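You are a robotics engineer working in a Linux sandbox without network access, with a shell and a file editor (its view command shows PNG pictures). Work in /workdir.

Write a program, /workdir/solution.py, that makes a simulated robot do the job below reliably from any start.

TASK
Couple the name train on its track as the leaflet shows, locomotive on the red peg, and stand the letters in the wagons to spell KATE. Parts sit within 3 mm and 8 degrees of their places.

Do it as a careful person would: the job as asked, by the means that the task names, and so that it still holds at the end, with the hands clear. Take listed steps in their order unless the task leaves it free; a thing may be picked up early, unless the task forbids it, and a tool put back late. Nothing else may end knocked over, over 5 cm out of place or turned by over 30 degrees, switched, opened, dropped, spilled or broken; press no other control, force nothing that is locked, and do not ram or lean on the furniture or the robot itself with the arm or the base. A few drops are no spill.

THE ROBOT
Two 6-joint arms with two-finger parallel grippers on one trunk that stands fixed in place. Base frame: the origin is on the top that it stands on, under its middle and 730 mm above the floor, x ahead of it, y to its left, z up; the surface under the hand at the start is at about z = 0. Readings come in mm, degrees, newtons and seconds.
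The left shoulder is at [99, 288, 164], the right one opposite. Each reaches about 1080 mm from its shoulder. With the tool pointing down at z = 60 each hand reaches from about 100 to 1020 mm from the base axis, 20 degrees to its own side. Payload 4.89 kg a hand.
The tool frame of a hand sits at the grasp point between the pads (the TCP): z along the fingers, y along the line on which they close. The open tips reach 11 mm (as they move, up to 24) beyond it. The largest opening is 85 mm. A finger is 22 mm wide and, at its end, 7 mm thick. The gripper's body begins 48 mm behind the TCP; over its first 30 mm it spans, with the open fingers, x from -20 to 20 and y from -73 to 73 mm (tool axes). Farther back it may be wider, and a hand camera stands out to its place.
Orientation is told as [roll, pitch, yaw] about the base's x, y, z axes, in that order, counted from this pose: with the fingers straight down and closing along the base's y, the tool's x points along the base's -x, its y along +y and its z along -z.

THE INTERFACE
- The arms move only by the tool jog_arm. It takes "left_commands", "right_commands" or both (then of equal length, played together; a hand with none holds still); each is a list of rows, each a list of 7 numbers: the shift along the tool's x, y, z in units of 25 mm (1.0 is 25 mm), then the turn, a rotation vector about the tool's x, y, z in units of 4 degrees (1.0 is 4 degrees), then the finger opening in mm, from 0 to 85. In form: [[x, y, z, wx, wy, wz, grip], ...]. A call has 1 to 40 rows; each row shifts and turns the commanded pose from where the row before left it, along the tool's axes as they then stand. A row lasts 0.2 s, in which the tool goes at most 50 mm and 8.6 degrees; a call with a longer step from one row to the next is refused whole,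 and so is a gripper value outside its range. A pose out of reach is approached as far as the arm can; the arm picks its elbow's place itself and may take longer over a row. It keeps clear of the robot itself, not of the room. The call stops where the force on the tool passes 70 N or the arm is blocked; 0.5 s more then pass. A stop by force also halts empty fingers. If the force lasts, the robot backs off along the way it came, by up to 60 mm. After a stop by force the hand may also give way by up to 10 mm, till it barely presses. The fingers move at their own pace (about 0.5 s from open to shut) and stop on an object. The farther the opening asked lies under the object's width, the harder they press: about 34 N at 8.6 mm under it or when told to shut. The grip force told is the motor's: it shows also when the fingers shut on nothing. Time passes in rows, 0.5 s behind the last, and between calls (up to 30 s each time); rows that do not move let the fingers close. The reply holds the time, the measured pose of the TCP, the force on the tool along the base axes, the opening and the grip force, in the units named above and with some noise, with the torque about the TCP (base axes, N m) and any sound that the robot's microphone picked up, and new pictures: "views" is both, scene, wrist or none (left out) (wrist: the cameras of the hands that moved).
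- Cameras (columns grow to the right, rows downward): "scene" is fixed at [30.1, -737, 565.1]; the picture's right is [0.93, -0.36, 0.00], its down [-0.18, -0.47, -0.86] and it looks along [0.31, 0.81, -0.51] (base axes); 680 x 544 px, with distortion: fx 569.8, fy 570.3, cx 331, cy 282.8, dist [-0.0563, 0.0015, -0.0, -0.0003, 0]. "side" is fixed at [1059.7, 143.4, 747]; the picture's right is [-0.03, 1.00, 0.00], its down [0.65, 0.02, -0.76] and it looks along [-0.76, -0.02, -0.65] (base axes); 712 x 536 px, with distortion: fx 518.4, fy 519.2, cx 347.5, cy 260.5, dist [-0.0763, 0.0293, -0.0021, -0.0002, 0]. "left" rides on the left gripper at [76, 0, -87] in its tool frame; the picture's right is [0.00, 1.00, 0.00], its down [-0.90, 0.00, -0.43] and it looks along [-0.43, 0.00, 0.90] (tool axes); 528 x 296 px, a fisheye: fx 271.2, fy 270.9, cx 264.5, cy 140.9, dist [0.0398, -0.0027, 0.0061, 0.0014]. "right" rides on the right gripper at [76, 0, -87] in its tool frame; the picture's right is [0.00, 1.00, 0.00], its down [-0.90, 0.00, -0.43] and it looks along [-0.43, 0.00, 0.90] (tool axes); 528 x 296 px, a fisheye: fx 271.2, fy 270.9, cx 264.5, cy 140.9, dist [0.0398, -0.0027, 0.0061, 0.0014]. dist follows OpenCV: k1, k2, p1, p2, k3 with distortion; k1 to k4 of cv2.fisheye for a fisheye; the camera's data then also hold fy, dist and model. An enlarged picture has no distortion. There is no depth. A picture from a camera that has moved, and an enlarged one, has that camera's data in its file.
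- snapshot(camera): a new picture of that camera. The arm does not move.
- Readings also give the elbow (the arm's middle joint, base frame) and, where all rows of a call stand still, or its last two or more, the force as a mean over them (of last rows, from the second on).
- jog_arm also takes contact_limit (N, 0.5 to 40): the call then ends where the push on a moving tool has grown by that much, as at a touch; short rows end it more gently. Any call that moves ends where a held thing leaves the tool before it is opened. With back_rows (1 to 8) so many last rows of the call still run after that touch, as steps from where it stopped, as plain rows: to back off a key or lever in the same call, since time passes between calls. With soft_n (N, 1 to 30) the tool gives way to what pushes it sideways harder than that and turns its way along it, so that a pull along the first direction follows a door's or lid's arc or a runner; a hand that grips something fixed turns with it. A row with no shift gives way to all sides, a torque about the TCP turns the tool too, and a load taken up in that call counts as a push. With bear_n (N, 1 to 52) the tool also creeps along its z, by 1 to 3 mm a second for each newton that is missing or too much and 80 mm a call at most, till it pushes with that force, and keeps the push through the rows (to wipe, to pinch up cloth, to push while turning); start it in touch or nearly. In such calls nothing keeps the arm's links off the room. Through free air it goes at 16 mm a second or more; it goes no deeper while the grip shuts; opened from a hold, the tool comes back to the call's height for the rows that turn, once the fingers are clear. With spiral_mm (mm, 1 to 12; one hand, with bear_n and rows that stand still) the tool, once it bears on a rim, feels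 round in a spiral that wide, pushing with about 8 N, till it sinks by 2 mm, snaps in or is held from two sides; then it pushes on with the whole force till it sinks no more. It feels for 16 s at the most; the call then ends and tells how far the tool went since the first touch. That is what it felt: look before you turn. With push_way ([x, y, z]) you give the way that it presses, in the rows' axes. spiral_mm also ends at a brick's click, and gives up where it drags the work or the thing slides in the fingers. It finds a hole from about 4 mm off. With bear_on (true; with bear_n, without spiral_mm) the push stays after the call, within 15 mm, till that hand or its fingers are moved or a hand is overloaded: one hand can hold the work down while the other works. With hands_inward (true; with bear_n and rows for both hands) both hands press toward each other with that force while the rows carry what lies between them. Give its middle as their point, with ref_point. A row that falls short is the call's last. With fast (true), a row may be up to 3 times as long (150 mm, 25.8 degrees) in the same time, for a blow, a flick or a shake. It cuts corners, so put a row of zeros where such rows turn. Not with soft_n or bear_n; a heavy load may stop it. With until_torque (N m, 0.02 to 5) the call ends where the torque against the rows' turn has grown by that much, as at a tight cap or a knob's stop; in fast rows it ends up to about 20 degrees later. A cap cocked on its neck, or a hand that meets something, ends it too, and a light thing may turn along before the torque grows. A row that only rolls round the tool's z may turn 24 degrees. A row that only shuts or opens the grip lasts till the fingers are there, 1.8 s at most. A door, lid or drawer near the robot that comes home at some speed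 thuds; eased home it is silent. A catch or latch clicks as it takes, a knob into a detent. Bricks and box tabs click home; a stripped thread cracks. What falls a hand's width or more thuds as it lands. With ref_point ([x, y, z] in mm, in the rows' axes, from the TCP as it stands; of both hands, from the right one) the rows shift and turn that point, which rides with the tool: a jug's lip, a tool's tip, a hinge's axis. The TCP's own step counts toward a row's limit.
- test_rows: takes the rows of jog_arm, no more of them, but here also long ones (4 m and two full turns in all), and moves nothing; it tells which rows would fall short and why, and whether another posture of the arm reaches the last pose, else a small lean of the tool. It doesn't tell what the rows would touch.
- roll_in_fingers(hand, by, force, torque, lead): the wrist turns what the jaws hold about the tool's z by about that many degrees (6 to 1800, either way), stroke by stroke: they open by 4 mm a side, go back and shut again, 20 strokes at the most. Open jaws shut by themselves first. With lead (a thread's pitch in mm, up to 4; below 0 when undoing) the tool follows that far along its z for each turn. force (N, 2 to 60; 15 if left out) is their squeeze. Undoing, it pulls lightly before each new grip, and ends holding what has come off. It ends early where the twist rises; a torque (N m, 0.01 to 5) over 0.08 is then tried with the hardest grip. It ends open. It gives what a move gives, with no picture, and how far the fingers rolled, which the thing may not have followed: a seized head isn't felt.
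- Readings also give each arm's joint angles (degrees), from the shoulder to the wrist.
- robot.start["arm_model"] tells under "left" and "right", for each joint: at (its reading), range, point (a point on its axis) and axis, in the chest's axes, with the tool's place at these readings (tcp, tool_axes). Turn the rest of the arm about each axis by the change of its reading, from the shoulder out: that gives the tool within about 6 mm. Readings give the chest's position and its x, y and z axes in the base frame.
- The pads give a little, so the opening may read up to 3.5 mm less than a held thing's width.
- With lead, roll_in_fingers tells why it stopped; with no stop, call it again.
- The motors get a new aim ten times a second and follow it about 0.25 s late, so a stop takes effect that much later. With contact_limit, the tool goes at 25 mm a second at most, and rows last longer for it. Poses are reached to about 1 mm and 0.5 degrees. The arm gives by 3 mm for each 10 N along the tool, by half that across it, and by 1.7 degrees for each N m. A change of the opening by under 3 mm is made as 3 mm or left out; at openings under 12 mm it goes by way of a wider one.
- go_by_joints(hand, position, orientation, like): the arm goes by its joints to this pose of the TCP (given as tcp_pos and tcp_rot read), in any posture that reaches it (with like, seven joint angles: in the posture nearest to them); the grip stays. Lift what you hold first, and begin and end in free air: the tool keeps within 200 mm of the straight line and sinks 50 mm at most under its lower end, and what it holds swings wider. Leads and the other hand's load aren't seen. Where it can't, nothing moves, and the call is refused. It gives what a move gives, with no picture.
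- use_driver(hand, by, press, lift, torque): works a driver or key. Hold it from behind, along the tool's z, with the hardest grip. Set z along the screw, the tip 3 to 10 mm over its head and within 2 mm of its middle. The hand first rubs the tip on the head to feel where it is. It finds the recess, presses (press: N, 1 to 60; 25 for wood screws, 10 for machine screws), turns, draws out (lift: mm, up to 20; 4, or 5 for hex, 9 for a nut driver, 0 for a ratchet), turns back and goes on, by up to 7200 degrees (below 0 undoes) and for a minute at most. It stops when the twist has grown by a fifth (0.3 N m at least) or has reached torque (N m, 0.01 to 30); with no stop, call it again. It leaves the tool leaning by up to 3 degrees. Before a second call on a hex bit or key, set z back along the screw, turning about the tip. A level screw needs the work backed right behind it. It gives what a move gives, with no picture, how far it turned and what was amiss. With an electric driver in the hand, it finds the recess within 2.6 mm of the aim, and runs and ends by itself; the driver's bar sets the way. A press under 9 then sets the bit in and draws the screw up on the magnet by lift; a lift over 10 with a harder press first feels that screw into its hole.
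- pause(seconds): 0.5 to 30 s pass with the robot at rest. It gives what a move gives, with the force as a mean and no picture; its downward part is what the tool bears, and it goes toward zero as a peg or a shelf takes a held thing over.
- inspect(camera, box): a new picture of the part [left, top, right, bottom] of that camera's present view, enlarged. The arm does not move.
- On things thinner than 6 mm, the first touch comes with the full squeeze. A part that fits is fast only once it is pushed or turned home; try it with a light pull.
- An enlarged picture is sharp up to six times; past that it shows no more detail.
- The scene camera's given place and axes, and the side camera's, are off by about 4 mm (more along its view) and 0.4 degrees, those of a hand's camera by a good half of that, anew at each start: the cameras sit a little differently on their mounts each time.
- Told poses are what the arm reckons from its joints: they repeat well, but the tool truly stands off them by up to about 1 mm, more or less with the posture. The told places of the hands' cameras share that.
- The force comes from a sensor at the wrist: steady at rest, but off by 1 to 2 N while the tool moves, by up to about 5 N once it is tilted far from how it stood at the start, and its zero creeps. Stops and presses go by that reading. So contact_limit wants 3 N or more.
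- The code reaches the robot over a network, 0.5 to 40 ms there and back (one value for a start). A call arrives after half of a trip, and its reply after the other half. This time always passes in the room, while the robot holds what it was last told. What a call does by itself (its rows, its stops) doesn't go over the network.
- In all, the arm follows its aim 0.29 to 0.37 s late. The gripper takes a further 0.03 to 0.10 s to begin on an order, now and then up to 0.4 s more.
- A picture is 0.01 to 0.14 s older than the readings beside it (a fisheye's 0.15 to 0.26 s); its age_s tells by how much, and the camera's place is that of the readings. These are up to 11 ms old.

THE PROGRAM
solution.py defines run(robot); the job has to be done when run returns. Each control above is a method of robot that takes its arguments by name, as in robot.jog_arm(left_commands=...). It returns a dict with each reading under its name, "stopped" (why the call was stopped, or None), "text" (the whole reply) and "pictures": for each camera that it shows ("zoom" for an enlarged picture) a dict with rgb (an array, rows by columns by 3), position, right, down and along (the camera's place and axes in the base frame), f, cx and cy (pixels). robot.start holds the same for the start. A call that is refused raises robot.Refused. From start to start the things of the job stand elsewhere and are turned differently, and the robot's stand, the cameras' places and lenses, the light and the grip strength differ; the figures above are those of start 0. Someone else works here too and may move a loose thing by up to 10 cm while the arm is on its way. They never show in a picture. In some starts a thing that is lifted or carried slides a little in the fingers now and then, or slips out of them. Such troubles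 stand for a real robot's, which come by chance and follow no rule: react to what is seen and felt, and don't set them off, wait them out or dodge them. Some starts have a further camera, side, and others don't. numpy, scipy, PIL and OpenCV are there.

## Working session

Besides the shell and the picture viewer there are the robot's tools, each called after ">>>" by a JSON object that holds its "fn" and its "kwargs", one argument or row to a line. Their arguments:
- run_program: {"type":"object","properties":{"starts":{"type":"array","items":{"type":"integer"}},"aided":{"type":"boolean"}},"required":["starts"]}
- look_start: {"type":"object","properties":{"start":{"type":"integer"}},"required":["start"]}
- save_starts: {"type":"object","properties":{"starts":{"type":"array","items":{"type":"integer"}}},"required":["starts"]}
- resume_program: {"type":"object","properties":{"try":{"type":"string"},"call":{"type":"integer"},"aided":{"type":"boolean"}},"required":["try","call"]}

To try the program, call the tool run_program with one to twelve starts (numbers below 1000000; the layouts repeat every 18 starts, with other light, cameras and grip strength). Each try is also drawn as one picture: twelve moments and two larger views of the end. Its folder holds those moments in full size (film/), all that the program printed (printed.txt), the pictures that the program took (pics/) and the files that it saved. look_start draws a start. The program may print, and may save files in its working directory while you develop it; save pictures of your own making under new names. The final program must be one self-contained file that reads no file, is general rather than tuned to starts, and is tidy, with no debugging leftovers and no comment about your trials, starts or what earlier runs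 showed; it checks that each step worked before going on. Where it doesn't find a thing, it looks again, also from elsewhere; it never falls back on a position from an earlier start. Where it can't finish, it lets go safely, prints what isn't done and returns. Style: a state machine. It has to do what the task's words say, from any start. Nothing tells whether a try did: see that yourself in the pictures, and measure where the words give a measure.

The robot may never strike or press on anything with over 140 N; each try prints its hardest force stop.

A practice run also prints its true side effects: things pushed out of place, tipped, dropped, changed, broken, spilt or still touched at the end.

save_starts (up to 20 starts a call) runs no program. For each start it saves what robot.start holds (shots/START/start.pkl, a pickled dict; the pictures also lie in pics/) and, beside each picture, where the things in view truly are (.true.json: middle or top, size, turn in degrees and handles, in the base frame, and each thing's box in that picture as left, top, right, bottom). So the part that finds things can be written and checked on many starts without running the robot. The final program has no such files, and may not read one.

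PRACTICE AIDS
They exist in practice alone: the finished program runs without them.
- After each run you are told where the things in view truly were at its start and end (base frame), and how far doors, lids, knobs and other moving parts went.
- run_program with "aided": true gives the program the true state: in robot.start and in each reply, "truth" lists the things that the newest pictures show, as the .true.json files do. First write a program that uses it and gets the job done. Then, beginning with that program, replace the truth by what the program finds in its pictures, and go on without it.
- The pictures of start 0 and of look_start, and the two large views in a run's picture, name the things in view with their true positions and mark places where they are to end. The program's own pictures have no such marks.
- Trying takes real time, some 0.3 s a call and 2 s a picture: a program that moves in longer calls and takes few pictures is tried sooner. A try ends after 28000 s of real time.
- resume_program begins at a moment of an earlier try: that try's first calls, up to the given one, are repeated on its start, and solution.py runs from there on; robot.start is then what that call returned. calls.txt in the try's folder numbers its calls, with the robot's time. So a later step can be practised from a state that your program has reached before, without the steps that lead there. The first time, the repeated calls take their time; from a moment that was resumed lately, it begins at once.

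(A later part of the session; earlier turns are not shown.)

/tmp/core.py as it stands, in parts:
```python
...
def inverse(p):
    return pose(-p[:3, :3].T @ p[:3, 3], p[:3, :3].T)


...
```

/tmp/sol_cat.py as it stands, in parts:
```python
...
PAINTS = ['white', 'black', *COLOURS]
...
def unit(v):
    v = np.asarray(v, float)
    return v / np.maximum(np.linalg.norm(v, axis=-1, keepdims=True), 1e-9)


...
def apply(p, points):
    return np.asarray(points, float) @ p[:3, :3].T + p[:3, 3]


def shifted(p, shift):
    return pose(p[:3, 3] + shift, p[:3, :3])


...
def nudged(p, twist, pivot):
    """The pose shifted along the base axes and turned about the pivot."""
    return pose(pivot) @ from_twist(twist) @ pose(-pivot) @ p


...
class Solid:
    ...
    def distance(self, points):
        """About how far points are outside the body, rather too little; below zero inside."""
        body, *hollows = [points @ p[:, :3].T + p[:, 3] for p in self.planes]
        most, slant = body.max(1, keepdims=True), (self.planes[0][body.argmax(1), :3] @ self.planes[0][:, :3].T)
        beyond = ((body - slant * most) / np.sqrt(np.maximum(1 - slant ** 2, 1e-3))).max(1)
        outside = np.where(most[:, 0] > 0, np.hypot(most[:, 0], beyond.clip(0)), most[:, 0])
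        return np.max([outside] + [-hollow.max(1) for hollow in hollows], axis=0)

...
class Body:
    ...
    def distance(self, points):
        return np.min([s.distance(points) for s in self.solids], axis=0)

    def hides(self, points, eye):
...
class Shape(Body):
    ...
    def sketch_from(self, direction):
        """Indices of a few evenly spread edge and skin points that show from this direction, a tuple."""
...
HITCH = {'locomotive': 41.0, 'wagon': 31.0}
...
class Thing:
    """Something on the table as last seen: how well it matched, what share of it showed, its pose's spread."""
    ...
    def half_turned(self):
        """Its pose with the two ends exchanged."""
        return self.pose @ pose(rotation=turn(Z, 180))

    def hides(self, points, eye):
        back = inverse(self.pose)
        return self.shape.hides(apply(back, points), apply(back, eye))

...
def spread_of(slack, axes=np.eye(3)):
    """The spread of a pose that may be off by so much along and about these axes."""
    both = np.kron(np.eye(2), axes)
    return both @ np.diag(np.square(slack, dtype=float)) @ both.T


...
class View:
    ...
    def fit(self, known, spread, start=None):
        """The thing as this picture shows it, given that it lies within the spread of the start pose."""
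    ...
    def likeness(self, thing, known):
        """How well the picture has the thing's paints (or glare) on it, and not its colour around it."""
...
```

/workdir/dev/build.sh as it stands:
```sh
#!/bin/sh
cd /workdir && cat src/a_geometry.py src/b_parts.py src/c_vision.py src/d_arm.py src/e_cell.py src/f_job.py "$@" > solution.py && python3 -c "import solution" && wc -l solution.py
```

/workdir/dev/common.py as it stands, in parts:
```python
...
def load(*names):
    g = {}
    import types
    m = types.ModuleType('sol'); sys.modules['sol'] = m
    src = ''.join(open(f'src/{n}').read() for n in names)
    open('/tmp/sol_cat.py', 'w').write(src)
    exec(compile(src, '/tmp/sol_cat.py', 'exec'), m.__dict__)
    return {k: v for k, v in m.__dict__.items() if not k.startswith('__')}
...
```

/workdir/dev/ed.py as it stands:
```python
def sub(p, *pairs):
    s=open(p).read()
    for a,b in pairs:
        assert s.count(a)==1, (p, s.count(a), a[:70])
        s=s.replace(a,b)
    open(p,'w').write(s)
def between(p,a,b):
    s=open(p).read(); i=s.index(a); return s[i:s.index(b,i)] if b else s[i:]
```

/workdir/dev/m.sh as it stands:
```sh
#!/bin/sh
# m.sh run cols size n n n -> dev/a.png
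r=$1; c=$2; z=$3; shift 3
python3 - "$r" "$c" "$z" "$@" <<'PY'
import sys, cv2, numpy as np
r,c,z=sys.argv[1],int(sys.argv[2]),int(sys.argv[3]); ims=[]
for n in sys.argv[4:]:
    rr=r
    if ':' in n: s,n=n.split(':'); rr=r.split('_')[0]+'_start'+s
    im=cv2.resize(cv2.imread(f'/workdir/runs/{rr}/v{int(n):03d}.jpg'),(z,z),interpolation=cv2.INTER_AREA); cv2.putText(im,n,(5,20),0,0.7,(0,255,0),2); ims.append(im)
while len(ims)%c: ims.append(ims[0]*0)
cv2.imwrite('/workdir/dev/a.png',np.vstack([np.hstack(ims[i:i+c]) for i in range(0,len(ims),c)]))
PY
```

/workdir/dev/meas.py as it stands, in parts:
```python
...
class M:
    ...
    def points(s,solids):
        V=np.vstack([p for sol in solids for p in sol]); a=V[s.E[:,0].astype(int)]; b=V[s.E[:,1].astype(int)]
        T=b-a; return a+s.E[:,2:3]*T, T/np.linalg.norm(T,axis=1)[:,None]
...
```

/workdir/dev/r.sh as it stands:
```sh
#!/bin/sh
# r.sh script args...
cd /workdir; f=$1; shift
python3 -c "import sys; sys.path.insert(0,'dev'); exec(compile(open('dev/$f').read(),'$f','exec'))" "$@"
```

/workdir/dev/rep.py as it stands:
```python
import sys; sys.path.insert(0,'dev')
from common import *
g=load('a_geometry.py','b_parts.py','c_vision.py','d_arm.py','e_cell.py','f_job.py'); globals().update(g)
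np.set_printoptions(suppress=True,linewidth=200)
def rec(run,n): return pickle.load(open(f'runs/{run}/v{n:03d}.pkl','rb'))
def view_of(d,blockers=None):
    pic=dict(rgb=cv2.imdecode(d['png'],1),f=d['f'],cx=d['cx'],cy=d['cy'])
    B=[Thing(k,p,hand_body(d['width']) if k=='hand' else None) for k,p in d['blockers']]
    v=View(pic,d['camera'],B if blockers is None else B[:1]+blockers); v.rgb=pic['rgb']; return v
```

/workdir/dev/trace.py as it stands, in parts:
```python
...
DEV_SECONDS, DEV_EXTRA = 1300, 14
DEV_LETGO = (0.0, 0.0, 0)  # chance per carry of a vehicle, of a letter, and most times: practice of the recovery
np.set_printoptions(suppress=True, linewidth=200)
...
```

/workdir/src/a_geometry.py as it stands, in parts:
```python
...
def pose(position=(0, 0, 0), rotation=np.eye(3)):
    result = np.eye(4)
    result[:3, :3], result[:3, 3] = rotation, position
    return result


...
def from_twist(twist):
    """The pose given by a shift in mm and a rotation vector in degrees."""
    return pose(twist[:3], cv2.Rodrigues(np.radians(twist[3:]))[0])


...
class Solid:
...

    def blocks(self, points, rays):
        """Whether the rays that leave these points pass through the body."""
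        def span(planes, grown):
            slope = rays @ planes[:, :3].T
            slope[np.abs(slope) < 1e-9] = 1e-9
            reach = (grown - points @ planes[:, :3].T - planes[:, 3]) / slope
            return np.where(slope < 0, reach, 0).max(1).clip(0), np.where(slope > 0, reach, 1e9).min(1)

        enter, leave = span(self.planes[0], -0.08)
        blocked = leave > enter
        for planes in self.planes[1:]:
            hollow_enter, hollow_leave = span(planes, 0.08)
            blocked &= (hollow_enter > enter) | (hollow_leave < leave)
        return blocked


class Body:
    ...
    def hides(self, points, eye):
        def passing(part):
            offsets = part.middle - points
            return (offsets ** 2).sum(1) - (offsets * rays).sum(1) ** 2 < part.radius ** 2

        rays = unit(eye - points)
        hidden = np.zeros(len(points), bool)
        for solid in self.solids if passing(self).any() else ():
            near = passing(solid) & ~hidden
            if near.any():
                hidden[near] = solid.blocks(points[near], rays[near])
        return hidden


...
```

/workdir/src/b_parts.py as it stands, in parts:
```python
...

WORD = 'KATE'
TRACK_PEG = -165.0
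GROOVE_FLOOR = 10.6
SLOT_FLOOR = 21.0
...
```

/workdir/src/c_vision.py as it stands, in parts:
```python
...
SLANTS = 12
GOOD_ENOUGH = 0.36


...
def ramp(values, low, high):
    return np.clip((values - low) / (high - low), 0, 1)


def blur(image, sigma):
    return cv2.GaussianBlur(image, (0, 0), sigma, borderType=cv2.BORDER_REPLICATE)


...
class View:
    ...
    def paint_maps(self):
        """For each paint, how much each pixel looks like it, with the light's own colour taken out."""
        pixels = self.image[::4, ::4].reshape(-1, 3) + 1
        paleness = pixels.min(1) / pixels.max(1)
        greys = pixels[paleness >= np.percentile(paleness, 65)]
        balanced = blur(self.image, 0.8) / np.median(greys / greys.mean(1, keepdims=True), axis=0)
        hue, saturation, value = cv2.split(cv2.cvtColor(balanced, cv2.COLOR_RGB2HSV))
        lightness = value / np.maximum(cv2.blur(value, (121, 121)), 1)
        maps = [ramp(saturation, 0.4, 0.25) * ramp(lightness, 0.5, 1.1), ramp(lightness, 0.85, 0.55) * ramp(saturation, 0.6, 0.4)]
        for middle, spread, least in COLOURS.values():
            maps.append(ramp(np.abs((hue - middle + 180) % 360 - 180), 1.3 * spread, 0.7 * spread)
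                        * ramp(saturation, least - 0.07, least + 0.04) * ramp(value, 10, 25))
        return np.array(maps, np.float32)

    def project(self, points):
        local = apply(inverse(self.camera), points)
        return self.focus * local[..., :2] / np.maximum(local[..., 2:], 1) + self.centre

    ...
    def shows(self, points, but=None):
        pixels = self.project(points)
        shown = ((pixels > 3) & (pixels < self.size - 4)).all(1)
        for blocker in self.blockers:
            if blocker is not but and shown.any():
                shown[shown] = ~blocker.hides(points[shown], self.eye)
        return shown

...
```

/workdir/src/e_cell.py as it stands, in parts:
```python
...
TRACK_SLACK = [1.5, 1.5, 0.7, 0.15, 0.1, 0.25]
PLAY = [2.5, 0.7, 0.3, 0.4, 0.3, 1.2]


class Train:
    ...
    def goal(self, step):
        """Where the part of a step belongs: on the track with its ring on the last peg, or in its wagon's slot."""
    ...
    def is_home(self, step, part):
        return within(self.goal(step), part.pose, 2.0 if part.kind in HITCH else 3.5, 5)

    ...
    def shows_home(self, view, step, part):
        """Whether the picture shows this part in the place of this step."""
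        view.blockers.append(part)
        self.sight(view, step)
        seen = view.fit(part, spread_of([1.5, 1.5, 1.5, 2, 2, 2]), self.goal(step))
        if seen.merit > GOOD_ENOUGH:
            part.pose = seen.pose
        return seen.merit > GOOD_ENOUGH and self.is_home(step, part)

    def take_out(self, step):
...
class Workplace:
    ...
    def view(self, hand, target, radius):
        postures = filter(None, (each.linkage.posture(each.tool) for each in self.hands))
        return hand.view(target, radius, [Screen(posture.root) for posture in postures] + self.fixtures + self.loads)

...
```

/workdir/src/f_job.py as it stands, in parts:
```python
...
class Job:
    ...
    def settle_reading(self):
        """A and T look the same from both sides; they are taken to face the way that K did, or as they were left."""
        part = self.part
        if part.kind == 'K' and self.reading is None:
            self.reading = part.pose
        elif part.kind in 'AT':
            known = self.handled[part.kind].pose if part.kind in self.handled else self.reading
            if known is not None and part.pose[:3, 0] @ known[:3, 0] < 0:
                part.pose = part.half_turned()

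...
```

```bash
cd /workdir && dev/m.sh 010_start23 3 440 22 23 17:31; grep -A8 'view 22$' runs/010_start23/trace.txt | cut -c1-120; cat > dev/x.py <<'E'
from rep import *
d=rec('010_start23',23); v=view_of(d); t=Thing(*d['part']); print(v.eye.round())
for b in v.blockers: print(b.kind,b.hides(apply(t.pose,t.shape.edges),v.eye).mean(), b.shape.distance(apply(inverse(b.pose),v.eye[None])))
E
dev/r.sh x.py
```

```text
[154]   view 22
[154]     fit locomotive s0.00 sh0.00 d [-0.  0.  0. -0.  0. -0.]
[154]     fit locomotive s0.00 sh0.00 d [-0.  0.  0. -0.  0. -0.]
[154]     fit locomotive s0.00 sh0.00 d [ 0.  0.  0. -0.  0. -0.]
[154]     find locomotive s0.00 sh0.00 d [-0.02 -0.44 -0.34 -0.58 -0.35  0.47]
[154]     fit track s0.88 sh0.12 d [-0.82 -0.12  0.16 -0.04 -0.01 -0.05]
[157]   feel left to [357.8  34.8  68.5] off [ 0.2 -0.5  0.9] F [-1.4, 2.0, -0.3]
[157]   view 23
[157]     fit locomotive s0.00 sh0.00 d [ 0. -0.  0. -0. -0. -0.]
[469.  28.  77.]
hand 0.011419753086419753 [34.8424753]
track 0.0 [108.58864368]
leaflet 1.0 [78.03370849]
locomotive 0.5836419753086419 [109.07939519]
```

View /workdir/dev/a.png

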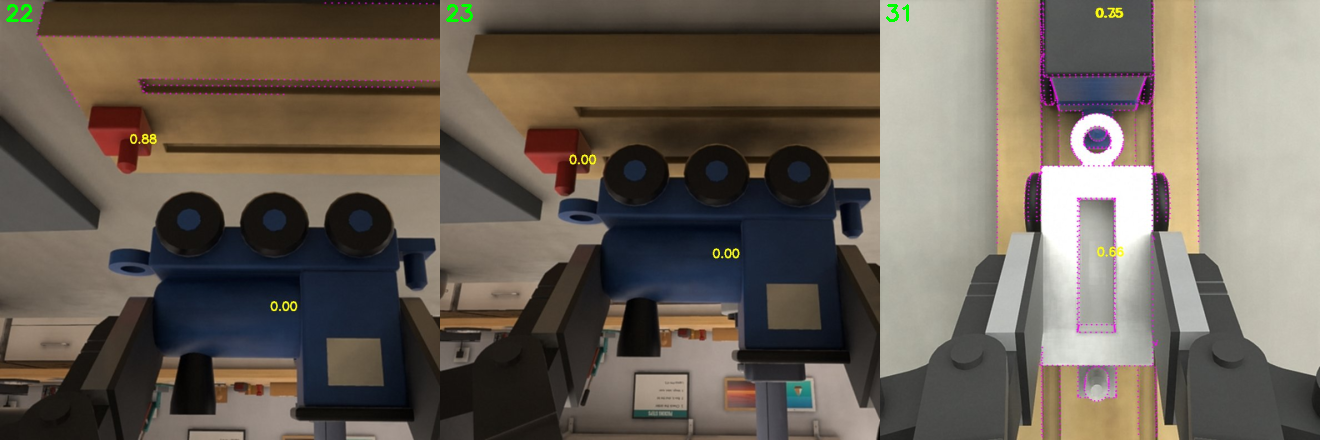

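```bash
cd /workdir && python3 - <<'E'
import sys; sys.path.insert(0,'dev')
from ed import *
sub('src/a_geometry.py',('''    def blocks(self, points, rays):
        """Whether the rays that leave these points pass through the body."""
''','''    def blocks(self, points, eye):
        """Whether the lines from these points to the eye pass through the body."""
'''),
("slope = rays @ planes[:, :3].T","slope = (eye - points) @ planes[:, :3].T"),
("np.where(slope > 0, reach, 1e9).min(1)","np.where(slope > 0, reach, 1).min(1).clip(max=1)"),
("solid.blocks(points[near], rays[near])","solid.blocks(points[near], eye)"))
E
cat > dev/h_sup.py <<'E'
from rep import *
rows={}
for f in sorted(glob.glob('runs/0[01][09]_start*/v*.pkl'))[::2]:
    d=pickle.load(open(f,'rb'))
    if d['state'] not in('put_in_place','let_go') or d['step']<1: continue
    v=view_of(d); B=[b for b in v.blockers if b.kind in HITCH]; step=d['step']; k=step-1 if step<5 else step-4
    if len(B)<=k: continue
    if d['state']=='let_go': v.blockers.append(Thing(*d['part']))
    t=v.fit(B[k],spread_of([2.5,1,0.7,.4,.3,1.2],B[k].pose[:3,:3]))
    if t.shown==0: continue
    l=v.likeness(t,B[k]); 
    wrong=[v.fit(B[k],spread_of([2.5,1,0.7,.4,.3,1.2],B[k].pose[:3,:3]),B[k].pose@from_twist(np.array(w,float))).merit for w in ([0,6,0,0,0,0],[12,0,0,0,0,0])]
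    rows.setdefault((t.kind,step>4),[]).append((t.merit,l,t.merit/max(l,.01),t.shown,*wrong))
for k,r in rows.items():
    r=np.array(r); print(k,len(r)); print(np.percentile(r,[0,3,15,50,90,100],axis=0).round(2).T)
E
dev/r.sh h_sup.py
```

```text
('locomotive', False) 47
[[0.25 0.28 0.3  0.41 0.49 0.58]
 [0.3  0.31 0.39 0.62 0.73 0.81]
 [0.47 0.49 0.59 0.67 0.92 0.97]
 [0.11 0.11 0.11 0.27 0.3  0.31]
 [0.   0.   0.   0.   0.02 0.03]
 [0.03 0.03 0.04 0.06 0.12 0.18]]
('wagon', False) 125
[[0.51 0.53 0.61 0.65 0.69 0.73]
 [1.   1.   1.   1.   1.   1.  ]
 [0.51 0.53 0.61 0.65 0.69 0.73]
 [0.45 0.45 0.46 0.48 0.52 0.68]
 [0.04 0.06 0.07 0.11 0.21 0.26]
 [0.13 0.16 0.19 0.27 0.31 0.39]]
('wagon', True) 138
[[0.16 0.45 0.55 0.58 0.62 0.65]
 [0.89 1.   1.   1.   1.   1.  ]
 [0.18 0.45 0.55 0.58 0.62 0.65]
 [0.19 0.48 0.57 0.66 0.79 0.86]
 [0.03 0.09 0.15 0.2  0.25 0.27]
 [0.02 0.13 0.18 0.22 0.27 0.36]]
```

```bash
cd /workdir && python3 - <<'E'
import sys; sys.path.insert(0,'dev')
from ed import *
sub('src/c_vision.py',("""        lightness = value / np.maximum(cv2.blur(value, (121, 121)), 1)
        maps = [ramp(saturation, 0.4, 0.25) * ramp(lightness, 0.5, 1.1), ramp(lightness, 0.85, 0.55) * ramp(saturation, 0.6, 0.4)]
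""","""        around = cv2.blur(value, (121, 121)) + 1
        maps = [ramp(saturation, 0.4, 0.25) * ramp(value / around, 0.5, 1.1),
                ramp(saturation, 0.6, 0.4) * ramp(value / np.maximum(around, value.mean()), 0.85, 0.55)]
"""))
E
dev/r.sh h_sup.py | head -7; cat > dev/x.py <<'E'
from rep import *
for run,n in (('010_start17',31),('009_start24',32),('009_start22',31)):
    d=rec(run,n); v=view_of(d); t=[b for b in v.blockers if b.kind=='locomotive'][0]; shape=t.shape
    skin=shape.sketch_from(tuple(np.round(4*unit((v.eye-t.landmark)@t.pose[:3,:3]))))[1]; P=apply(t.pose,shape.skin[skin]); sh=v.shows(P,but=t)
    c,r=v.project(P[sh]).round().astype(int).T
    print(run,[(PAINTS[p],*map(int,v.rgb[a,b]),round(float(v.paints[p,a,b]),1)) for p,a,b in zip(shape.paints[skin][sh],r,c)][::3])
E
dev/r.sh x.py
```

```text
('locomotive', False) 47
[[0.47 0.49 0.59 0.67 0.92 0.97]
 [1.   1.   1.   1.   1.   1.  ]
 [0.47 0.49 0.59 0.67 0.92 0.97]
 [0.11 0.11 0.11 0.27 0.3  0.31]
 [0.05 0.06 0.08 0.2  0.37 0.4 ]
 [0.04 0.05 0.07 0.1  0.19 0.24]]
010_start17 [('blue', 93, 80, 59, 0.0), ('blue', 30, 47, 76, 1.0), ('black', 83, 84, 84, 1.0), ('black', 81, 82, 81, 1.0), ('black', 83, 84, 84, 1.0), ('blue', 71, 86, 117, 0.2), ('black', 82, 83, 83, 1.0)]
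009_start24 [('black', 50, 52, 52, 1.0), ('black', 56, 59, 58, 1.0), ('black', 51, 54, 55, 1.0), ('black', 51, 53, 55, 1.0), ('black', 46, 48, 50, 1.0), ('black', 55, 59, 58, 1.0)]
009_start22 [('black', 70, 63, 58, 1.0), ('black', 78, 69, 61, 1.0), ('black', 73, 65, 59, 1.0), ('black', 70, 61, 55, 1.0), ('black', 71, 64, 58, 1.0), ('black', 79, 72, 65, 1.0)]
```

```bash
cd /workdir && sed -i 's/^import cProfile.*$/main()/; /^cProfile.run/d' dev/v_survey.py && (dev/r.sh v_survey.py wagon,locomotive,K,A,T,E 0 3 4 5 7 > /tmp/f1.txt & dev/r.sh v_survey.py wagon,locomotive,K,A,T,E 9 12 13 14 > /tmp/f2.txt; wait); cat /tmp/f1.txt /tmp/f2.txt | cut -c1-260
```

```text
0 11s w68 w68 w70 w69 w67 w67 w73 T74 K77 E63 A63 A75
   BAD !7T0.27/1.0 !7T0.31/1.0 !10T0.26/0.8 MISSED [('toy locomotive', [562.0, 325.0, 33.0])]
3 8s w66 w65 w64 w70 w64 w55 w67 w56 l74 l63 T90 K67 A62
   BAD !7T0.29/0.9 ~7E0.28/0.7(2,19) ~8E0.85/1.0(179,1) !9w0.27/0.7 !10T0.26/1.0 ~10T0.67/1.0(-1,15) MISSED [('purple letter', [378.0, -308.0, 30.0])]
4 7s w54 w65 w67 w67 w61 w62 l62 l62 K63 T68 E61 E62 A71 T71
   BAD MISSED []
5 9s w66 w68 w55 l76 w63 w69 w69 K69 T69 E67 E67 A82 T76
   BAD !5w0.28/1.0 MISSED []
7 11s l60 w57 w71 w68 w68 w70 w65 l57 K68 T66 E66 E68 w63 A75 T76
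   BAD MISSED []
9 9s w65 w69 w64 l59 w67 w67 w65 w66 K79 T90 E63 K65 A68 T72
   BAD ~10K0.50/1.0(4,10) !10T0.27/0.9 MISSED []
12 10s w64 w68 w68 w68 l49 w66 w58 l59 K55 T91 E58 K59 E83 K59 A57 T65
   BAD ~4w0.25/0.8(-180,8) !7T0.25/1.0 !10T0.28/1.0 MISSED []
13 10s l57 w64 l49 w68 w55 w65 w64 K60 T73 E71 K79 E67 A75 T67
   BAD MISSED []
14 14s w68 w66 w68 w62 l63 T65 K76 E62 A64 A79
   BAD !5w0.29/1.0 !6w0.26/1.0 MISSED [('toy wagon', [312.0, 332.0, 27.0])]
```

```bash
cd /workdir && cat > dev/h_rev.py <<'E'
from rep import *
rows={}
S=spread_of([1.5,1.5,1.5,2,2,2])
for run in sorted(glob.glob('runs/010_start*'))+sorted(glob.glob('runs/009_start2[258]')):
  D=[pickle.load(open(f,'rb')) for f in sorted(glob.glob(run+'/v*.pkl'))]
  for d in D:
    if d['state']=='let_go': v=view_of(d); t=Thing(*d['part']); v.blockers.append(t)
    elif d['state']=='inspect' and len(d['blockers'])>=12:
        v=view_of(d); t=min(v.blockers[2:-1],key=lambda b:np.linalg.norm(v.project(b.middle)-v.size/2))
    else: continue
    if t.kind in 'AT': continue
    a=v.fit(t,S); b=v.fit(t,S,t.half_turned()); c=v.fit(t,S,shifted(t.pose,9*Z)); e=v.fit(t,S,nudged(t.pose,np.r_[0,0,4.5,8*t.pose[:3,1]],t.middle))
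    rows.setdefault((t.kind,d['state']),[]).append((a.merit,b.merit,a.merit-b.merit,c.merit,a.shown))
for k,r in sorted(rows.items()):
    r=np.array(r); print(k,len(r),*np.percentile(r,[0,50,100],axis=0).round(2).T)
E
dev/r.sh h_rev.py
```

```text
('E', 'inspect') 9 [0.61 0.8  0.83] [0.45 0.47 0.5 ] [0.14 0.3  0.36] [0.22 0.31 0.34] [0.85 0.86 0.87]
('E', 'let_go') 9 [0.6  0.69 0.79] [0.72 0.77 0.85] [-0.16 -0.08 -0.02] [0.26 0.33 0.38] [0.89 0.91 0.94]
('K', 'inspect') 9 [0.71 0.76 0.79] [0.13 0.15 0.17] [0.53 0.63 0.65] [0.09 0.13 0.35] [0.87 0.88 0.89]
('K', 'let_go') 9 [0.73 0.81 0.83] [0.58 0.61 0.63] [0.15 0.19 0.22] [0.24 0.33 0.35] [0.92 0.93 0.94]
('locomotive', 'inspect') 18 [0.47 0.59 0.63] [0.11 0.24 0.29] [0.28 0.35 0.44] [0.14 0.2  0.3 ] [0.92 0.94 0.98]
('locomotive', 'let_go') 9 [0.49 0.59 0.62] [0.24 0.35 0.35] [0.23 0.25 0.31] [0.31 0.38 0.39] [0.98 0.99 0.99]
('wagon', 'inspect') 36 [0.58 0.66 0.71] [0.48 0.57 0.65] [0.03 0.07 0.18] [0.08 0.14 0.25] [0.7  0.79 0.87]
('wagon', 'let_go') 36 [0.5  0.65 0.73] [0.44 0.57 0.63] [0.02 0.07 0.15] [0.16 0.22 0.39] [0.88 0.95 1.  ]
```

```bash
cd /workdir && python3 - <<'E'
import sys; sys.path.insert(0,'dev')
from ed import *
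sub('src/e_cell.py',("""        seen = view.fit(part, spread_of([1.5, 1.5, 1.5, 2, 2, 2]), self.goal(step))
        if seen.merit > GOOD_ENOUGH:
            part.pose = seen.pose
        return seen.merit > GOOD_ENOUGH and self.is_home(step, part)
""","""        seen = view.fit(part, SEATED, self.goal(step))
        from_the_side = abs(unit(view.eye - seen.middle) @ seen.pose[:3, 1]) > 0.25
        if seen.merit < PLAIN or (from_the_side and part.kind not in TWO_FACED
                                  and view.fit(part, SEATED, seen.half_turned()).merit > seen.merit + 0.05):
            return False
        part.pose = seen.pose
        return self.is_home(step, part)
"""),
("Whether the picture shows this part in the place of this step.","Whether the picture shows this part in the place of this step, and the right way round."),
("PLAY = [2.5, 0.7, 0.3, 0.4, 0.3, 1.2]\n","PLAY = [2.5, 0.7, 0.3, 0.4, 0.3, 1.2]\nSEATED = spread_of([1.5, 1.5, 1.5, 2, 2, 2])\n"))
sub('src/c_vision.py',("GOOD_ENOUGH = 0.36\n","GOOD_ENOUGH, PLAIN = 0.36, 0.42\n"))
sub('src/b_parts.py',("WORD = 'KATE'\n","WORD = 'KATE'\nTWO_FACED = 'AT'\n"))
sub('src/f_job.py',("elif part.kind in 'AT':","elif part.kind in TWO_FACED:"))
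sub('dev/trace.py',("DEV_LETGO = (0.0, 0.0, 0)","DEV_LETGO = (0.35, 0.5, 4)"))
E
dev/build.sh dev/trace.py; rm -f trace.txt
```

```text
1845 solution.py
```

>>> {"fn": "run_program", "kwargs": {
  "starts": [36,37,39,40,51,44]
}}

```text
start 36: the program ran to its end; ended at 841 s after 482 calls; force stops 0; side effects: none; picture: runs/011_start36/film.png
truly, at the start (base frame, mm): train track middle [348.0, 42.0, 17.0], turned -86.0 degrees; toy locomotive middle [562.0, 325.0, 33.0], turned -141.0 degrees; toy wagon middle [231.0, 320.0, 21.0], turned -168.0 degrees; toy wagon middle [321.0, 424.0, 27.0], turned -177.0 degrees; toy wagon middle [350.0, 509.0, 20.0], turned -120.0 degrees; toy wagon middle [251.0, 23.0, 15.0], turned 83.0 degrees; purple letter middle [450.0, -265.0, 30.0], turned -90.0 degrees; red letter middle [375.0, -265.0, 30.0], turned -90.0 degrees; green letter middle [375.0, -365.0, 30.0], turned -90.0 degrees; yellow letter middle [300.0, -365.0, 30.0], turned -90.0 degrees; name train leaflet middle [611.0, 9.0, 133.0], turned -90.0 degrees; pink letter middle [450.0, -365.0, 30.0], turned -90.0 degrees; letter board middle [370.0, -315.0, 6.0], turned -90.0 degrees; wagon board middle [380.0, 378.0, 6.0], turned -85.0 degrees; teal letter middle [300.0, -265.0, 30.0], turned -90.0 degrees
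truly, at the end (base frame, mm): train track middle [348.0, 42.0, 17.0], turned -86.0 degrees; toy locomotive middle [340.0, 167.0, 40.0], turned -86.0 degrees; toy wagon middle [349.0, 33.0, 26.0], turned -87.0 degrees; toy wagon middle [353.0, -28.0, 26.0], turned -86.0 degrees; toy wagon middle [358.0, -90.0, 26.0], turned -86.0 degrees; toy wagon middle [345.0, 95.0, 26.0], turned -86.0 degrees; purple letter middle [358.0, -91.0, 58.0], turned -86.0 degrees; red letter middle [345.0, 95.0, 58.0], turned -86.0 degrees; green letter middle [353.0, -29.0, 58.0], turned -86.0 degrees; yellow letter middle [349.0, 32.0, 58.0], turned -87.0 degrees
[148] practice let go of locomotive at [570.1, 323.8, 151.0]
[151] recover step 0: the arm was stopped on its way
[184] practice let go of locomotive at [615.0, 343.2, 247.4]
[189] recover step 0: the arm was stopped on its way
[220] set_down step 0: the arm was stopped on its way
[262] practice let go of locomotive at [400.7, 202.6, 229.0]
[267] recover step 0: the arm was stopped on its way
[301] set_down step 0: the arm was stopped on its way
[340] set_down step 0: the arm was stopped on its way
[582] practice let go of wagon at [346.5, 515.4, 148.5]
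[585] recover step 4: the arm was stopped on its way
end t=841 calls=478 views=116 real=2822 cpu=89 tries=[1, 7, 1, 1, 1, 2, 1, 1, 1, 1] placed=9 rss=167

start 37: the program ran to its end; ended at 853 s after 496 calls; force stops 0; side effects: none; picture: runs/011_start37/film.png
truly, at the start (base frame, mm): train track middle [395.0, -65.0, 17.0], turned -92.0 degrees; toy locomotive middle [436.0, 221.0, 41.0], turned -149.0 degrees; toy wagon middle [273.0, 258.0, 27.0], turned 41.0 degrees; toy wagon middle [466.0, 365.0, 27.0], turned 97.0 degrees; toy wagon middle [248.0, 63.0, 15.0], turned -49.0 degrees; toy wagon middle [251.0, 364.0, 27.0], turned 148.0 degrees; purple letter middle [450.0, -365.0, 30.0], turned -90.0 degrees; red letter middle [375.0, -365.0, 30.0], turned -90.0 degrees; green letter middle [375.0, -465.0, 30.0], turned -90.0 degrees; yellow letter middle [300.0, -465.0, 30.0], turned -90.0 degrees; name train leaflet middle [623.0, -98.0, 133.0], turned -90.0 degrees; pink letter middle [450.0, -465.0, 30.0], turned -90.0 degrees; letter board middle [370.0, -415.0, 6.0], turned -90.0 degrees; teal letter middle [300.0, -365.0, 30.0], turned -90.0 degrees; green lead plug middle [369.0, -602.0, 7.0], turned -90.0 degrees; wagon board middle [372.0, 271.0, 6.0], turned -95.0 degrees
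truly, at the end (base frame, mm): train track middle [395.0, -65.0, 17.0], turned -92.0 degrees; toy locomotive middle [399.0, 60.0, 40.0], turned -92.0 degrees; toy wagon middle [395.0, -74.0, 26.0], turned -92.0 degrees; toy wagon middle [393.0, -136.0, 26.0], turned -92.0 degrees; toy wagon middle [397.0, -11.0, 26.0], turned -92.0 degrees; toy wagon middle [391.0, -197.0, 26.0], turned -91.0 degrees; purple letter middle [392.0, -198.0, 58.0], turned -91.0 degrees; red letter middle [397.0, -12.0, 58.0], turned -92.0 degrees; green letter middle [393.0, -137.0, 58.0], turned -92.0 degrees; yellow letter middle [334.0, -339.0, 23.0], turned 119.0 degrees
[148] practice let go of locomotive at [399.8, 60.2, 96.9]
[153] recover step 0: the arm was stopped on its way
[188] set_down step 0: the arm was stopped on its way
[484] practice let go of A at [383.5, -365.5, 147.4]
[487] recover step 6: the arm was stopped on its way
[505] over step 6: the part is no longer where it was
[505] search step 6: the part is no longer where it was
[528] over step 6: the part is no longer where it was
[542] over step 6: the part is no longer where it was
[557] over step 6: the part is no longer where it was
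[562] over step 6: the part is no longer where it was
[562] search step 6: the part is no longer where it was
[581] over step 6: the part is no longer where it was
[581] search step 6: the part is no longer where it was
[711] search step 6: the part was not found
[737] over step 6: the part is no longer where it was
Not done: letter A: the part is no longer where it was
end t=853 calls=494 views=136 real=2740 cpu=140 tries=[1, 3, 1, 1, 1, 1, 1, 12, 1, 1] placed=8 rss=157

start 39: the program ran to its end; ended at 707 s after 396 calls; force stops 0; side effects: none; picture: runs/011_start39/film.png
truly, at the start (base frame, mm): train track middle [346.0, -15.0, 17.0], turned 82.0 degrees; toy locomotive middle [333.0, 526.0, 17.0], turned 169.0 degrees; toy wagon middle [258.0, 358.0, 27.0], turned -99.0 degrees; toy wagon middle [152.0, 87.0, 15.0], turned -26.0 degrees; toy wagon middle [171.0, 280.0, 20.0], turned -1.0 degrees; toy wagon middle [152.0, 171.0, 15.0], turned 90.0 degrees; purple letter middle [378.0, -308.0, 30.0], turned -84.0 degrees; red letter middle [304.0, -315.0, 30.0], turned -84.0 degrees; green letter middle [314.0, -415.0, 30.0], turned -84.0 degrees; yellow letter middle [239.0, -422.0, 30.0], turned -84.0 degrees; name train leaflet middle [567.0, -82.0, 133.0], turned -91.0 degrees; pink letter middle [388.0, -408.0, 30.0], turned -84.0 degrees; wagon board middle [327.0, 316.0, 6.0], turned -93.0 degrees; letter board middle [304.0, -366.0, 6.0], turned -84.0 degrees; teal letter middle [229.0, -323.0, 30.0], turned -84.0 degrees
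truly, at the end (base frame, mm): train track middle [346.0, -15.0, 17.0], turned 82.0 degrees; toy locomotive middle [329.0, -139.0, 40.0], turned 82.0 degrees; toy wagon middle [364.0, 116.0, 26.0], turned 82.0 degrees; toy wagon middle [339.0, -68.0, 26.0], turned 82.0 degrees; toy wagon middle [356.0, 55.0, 26.0], turned 82.0 degrees; toy wagon middle [348.0, -7.0, 26.0], turned 82.0 degrees; purple letter middle [378.0, -308.0, 30.0], turned -84.0 degrees; red letter middle [311.0, -384.0, 30.0], turned -83.0 degrees; green letter middle [313.0, -416.0, 31.0], turned -84.0 degrees; yellow letter middle [239.0, -422.0, 30.0], turned -84.0 degrees; pink letter middle [388.0, -408.0, 30.0], turned -84.0 degrees; green lead plug middle [319.0, -552.0, 7.0], turned -90.0 degrees; green lead plug middle [319.0, -628.0, 7.0], turned -90.0 degrees; orange lead plug middle [317.0, -688.0, 7.0], turned -90.0 degrees; letter board middle [304.0, -366.0, 6.0], turned -84.0 degrees; green test lead middle [219.0, -590.0, 3.0]
[143] practice let go of locomotive at [333.9, -102.2, 153.3]
[150] recover step 0: the arm was stopped on its way
[187] set_down step 0: the arm was stopped on its way
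[224] practice let go of locomotive at [241.2, -103.7, 147.7]
[227] recover step 0: the arm was stopped on its way
[264] set_down step 0: the arm was stopped on its way
[481] practice let go of wagon at [365.2, 122.4, 146.1]
[490] recover step 4: the arm was stopped on its way
[579] practice let go of K at [311.9, -301.0, 147.4]
[582] recover step 5: the arm was stopped on its way
[616] search step 5: the arm was stopped on its way
[633] over step 5: the part is no longer where it was
[633] search step 5: the part is no longer where it was
[654] over step 5: the part is no longer where it was
[654] search step 5: the part is no longer where it was
[682] over step 5: the part is no longer where it was
[682] search step 5: the part is no longer where it was
[701] over step 5: the part is no longer where it was
[701] search step 5: the part is no longer where it was
dev abort
end t=707 calls=392 views=98 real=2184 cpu=120 tries=[1, 5, 1, 1, 1, 2, 10] placed=5 rss=178

start 40: the program ran to its end; ended at 732 s after 419 calls; force stops 0; side effects: none; picture: runs/011_start40/film.png
truly, at the start (base frame, mm): train track middle [336.0, -134.0, 17.0], turned 41.0 degrees; toy locomotive middle [505.0, 281.0, 34.0], turned -37.0 degrees; toy wagon middle [463.0, 137.0, 16.0], turned 88.0 degrees; toy wagon middle [390.0, 361.0, 27.0], turned 104.0 degrees; toy wagon middle [298.0, 352.0, 27.0], turned -84.0 degrees; toy wagon middle [181.0, 355.0, 20.0], turned -67.0 degrees; purple letter middle [450.0, -365.0, 30.0], turned -90.0 degrees; red letter middle [375.0, -365.0, 30.0], turned -90.0 degrees; green letter middle [375.0, -465.0, 30.0], turned -90.0 degrees; yellow letter middle [300.0, -465.0, 30.0], turned -90.0 degrees; pink letter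 middle [450.0, -465.0, 30.0], turned -90.0 degrees; name train leaflet middle [614.0, -86.0, 133.0], turned -91.0 degrees; letter board middle [370.0, -415.0, 6.0], turned -90.0 degrees; green lead plug middle [369.0, -602.0, 7.0], turned -90.0 degrees; wagon board middle [337.0, 272.0, 6.0], turned -80.0 degrees; green lead plug middle [369.0, -678.0, 7.0], turned -90.0 degrees
truly, at the end (base frame, mm): train track middle [336.0, -134.0, 17.0], turned 41.0 degrees; toy locomotive middle [242.0, -215.0, 40.0], turned 41.0 degrees; toy wagon middle [297.0, -168.0, 26.0], turned 40.0 degrees; toy wagon middle [390.0, -87.0, 26.0], turned 41.0 degrees; toy wagon middle [344.0, -128.0, 26.0], turned 41.0 degrees; toy wagon middle [438.0, -46.0, 26.0], turned 41.0 degrees; purple letter middle [439.0, -46.0, 58.0], turned 41.0 degrees; red letter middle [297.0, -167.0, 58.0], turned 40.0 degrees; green letter middle [391.0, -87.0, 58.0], turned 41.0 degrees; yellow letter middle [345.0, -127.0, 58.0], turned 41.0 degrees
[138] practice let go of locomotive at [295.5, -177.5, 148.4]
[143] recover step 0: the arm was stopped on its way
[317] practice let go of wagon at [396.7, -83.7, 120.5]
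[323] recover step 3: the arm was stopped on its way
[414] set_down step 4: 
[447] recover step 4: the fingers did not close on the part as meant
[459] over step 4: the part is no longer where it was
end t=732 calls=417 views=109 real=2441 cpu=80 tries=[1, 2, 1, 1, 2, 4, 1, 1, 1, 1] placed=9 rss=177

start 51: the program ran to its end; ended at 870 s after 477 calls; force stops 0; side effects: none; picture: runs/011_start51/film.png
truly, at the start (base frame, mm): train track middle [303.0, 11.0, 17.0], turned -89.0 degrees; toy locomotive middle [492.0, 300.0, 29.0], turned 94.0 degrees; toy wagon middle [176.0, 305.0, 20.0], turned 85.0 degrees; toy wagon middle [167.0, 89.0, 15.0], turned -19.0 degrees; toy wagon middle [423.0, 338.0, 27.0], turned -71.0 degrees; toy wagon middle [294.0, 402.0, 27.0], turned 83.0 degrees; purple letter middle [400.0, -265.0, 30.0], turned -90.0 degrees; red letter middle [325.0, -265.0, 30.0], turned -90.0 degrees; green letter middle [325.0, -365.0, 30.0], turned -90.0 degrees; yellow letter middle [250.0, -365.0, 30.0], turned -90.0 degrees; name train leaflet middle [560.0, 10.0, 133.0], turned -90.0 degrees; wagon board middle [320.0, 335.0, 6.0], turned -90.0 degrees; pink letter middle [400.0, -365.0, 30.0], turned -90.0 degrees; letter board middle [320.0, -315.0, 6.0], turned -90.0 degrees; teal letter middle [250.0, -265.0, 30.0], turned -90.0 degrees
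truly, at the end (base frame, mm): train track middle [303.0, 11.0, 17.0], turned -89.0 degrees; toy locomotive middle [301.0, 136.0, 40.0], turned -89.0 degrees; toy wagon middle [181.0, 149.0, 18.0], turned 173.0 degrees; toy wagon middle [303.0, 64.0, 26.0], turned -89.0 degrees; toy wagon middle [304.0, 2.0, 26.0], turned -89.0 degrees; toy wagon middle [294.0, 402.0, 27.0], turned 83.0 degrees; purple letter middle [400.0, -265.0, 30.0], turned -90.0 degrees; red letter middle [325.0, -265.0, 30.0], turned -90.0 degrees; green letter middle [325.0, -365.0, 30.0], turned -90.0 degrees; yellow letter middle [250.0, -365.0, 30.0], turned -90.0 degrees; wagon board middle [320.0, 335.0, 6.0], turned -90.0 degrees; name train leaflet middle [559.0, 10.0, 133.0], turned -90.0 degrees
[143] recover step 0: the arm was stopped on its way
[172] set_down step 0: the arm was stopped on its way
[174] recover step 0: the arm was stopped on its way
[198] set_down step 0: the arm was stopped on its way
[328] practice let go of wagon at [284.1, 80.7, 181.6]
[335] recover step 2: the arm was stopped on its way
[374] set_down step 2: the arm was stopped on its way
[412] set_down step 2: the arm was stopped on its way
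[457] set_down step 2: the arm was stopped on its way
[497] set_down step 2: the arm was stopped on its way
[547] set_down step 2: the arm was stopped on its way
[588] practice let go of wagon at [359.1, 65.2, 144.6]
[592] recover step 2: the arm was stopped on its way
[634] set_down step 2: the arm was stopped on its way
[674] set_down step 2: the arm was stopped on its way
[765] set_down step 3: 
[806] set_down step 3: 
[854] set_down step 3: 
dev abort
end t=870 calls=475 views=92 real=2778 cpu=93 tries=[1, 4, 1, 10, 3] placed=3 rss=160

start 44: the program ran to its end; ended at 537 s after 394 calls; force stops 0; side effects: none; picture: runs/011_start44/film.png
truly, at the start (base frame, mm): train track middle [399.0, 15.0, 17.0], turned -87.0 degrees; toy locomotive middle [266.0, 49.0, 29.0], turned -21.0 degrees; toy wagon middle [370.0, 272.0, 27.0], turned -29.0 degrees; toy wagon middle [223.0, 202.0, 15.0], turned -85.0 degrees; toy wagon middle [451.0, 402.0, 27.0], turned -164.0 degrees; toy wagon middle [403.0, 499.0, 15.0], turned -39.0 degrees; purple letter middle [450.0, -265.0, 30.0], turned -90.0 degrees; red letter middle [375.0, -265.0, 30.0], turned -90.0 degrees; green letter middle [375.0, -365.0, 30.0], turned -90.0 degrees; yellow letter middle [300.0, -365.0, 30.0], turned -90.0 degrees; name train leaflet middle [621.0, 31.0, 133.0], turned -90.0 degrees; pink letter middle [450.0, -365.0, 30.0], turned -90.0 degrees; wagon board middle [368.0, 349.0, 6.0], turned -91.0 degrees; letter board middle [370.0, -315.0, 6.0], turned -90.0 degrees; teal letter middle [300.0, -265.0, 30.0], turned -90.0 degrees
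truly, at the end (base frame, mm): train track middle [399.0, 15.0, 17.0], turned -87.0 degrees; toy locomotive middle [226.0, 18.0, 17.0], turned -88.0 degrees; toy wagon middle [370.0, 272.0, 27.0], turned -29.0 degrees; toy wagon middle [223.0, 202.0, 15.0], turned -85.0 degrees; toy wagon middle [451.0, 402.0, 27.0], turned -164.0 degrees; toy wagon middle [403.0, 499.0, 15.0], turned -39.0 degrees; purple letter middle [450.0, -265.0, 30.0], turned -90.0 degrees; red letter middle [375.0, -265.0, 30.0], turned -90.0 degrees; green letter middle [375.0, -365.0, 30.0], turned -90.0 degrees; yellow letter middle [300.0, -365.0, 30.0], turned -90.0 degrees
[141] practice let go of locomotive at [366.8, 117.4, 146.9]
[145] recover step 0: the arm was stopped on its way
[176] set_down step 0: the arm was stopped on its way
[213] practice let go of locomotive at [381.9, 118.4, 147.5]
[217] recover step 0: the arm was stopped on its way
[242] over step 0: no hand finds a way to take the part
[273] over step 0: no hand finds a way to take the part
[304] over step 0: no hand finds a way to take the part
[336] over step 0: no hand finds a way to take the part
[369] over step 0: no hand finds a way to take the part
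[406] over step 0: no hand finds a way to take the part
[447] over step 0: no hand finds a way to take the part
[490] over step 0: no hand finds a way to take the part
[531] over step 0: no hand finds a way to take the part
Not done: locomotive: no hand finds a way to take the part
Not done: wagon 1: an earlier step was not done
Not done: wagon 2: an earlier step was not done
Not done: wagon 3: an earlier step was not done
Not done: wagon 4: an earlier step was not done
Not done: letter K: an earlier step was not done
Not done: letter A: an earlier step was not done
Not done: letter T: an earlier step was not done
Not done: letter E: an earlier step was not done
end t=531 calls=392 views=40 real=1953 cpu=286 tries=[1, 12] placed=0 rss=152
```

```bash
cd /workdir; ls; ls dev src; wc -l src/*; ls tries 2>/dev/null | tail -20
```

```text
dev
pics
runs
shots
solution.py
src
start0
dev:
a.png
an_reach.py
an_reach2.py
an_reach3.py
b.png
build.sh
common.py
ed.py
h_load.py
h_rev.py
h_sup.py
lib0.py
loco_fit.pkl
m.sh
m0.png
m1.png
m_let.py
m_wagon.py
meas.py
mont.py
o_fall.py
o_grasp.py
o_plan.py
r.sh
rep.py
slid.py
summ.py
t.sh
t_reach.py
t_survey.py
trace.py
track_fit.pkl
v_leaflet.py
v_survey.py
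wagon_fit.pkl
x.py

src:
a_geometry.py
b_parts.py
c_vision.py
d_arm.py
e_cell.py
f_job.py
  246 src/a_geometry.py
  123 src/b_parts.py
  268 src/c_vision.py
  317 src/d_arm.py
  364 src/e_cell.py
  405 src/f_job.py
 1723 total
```

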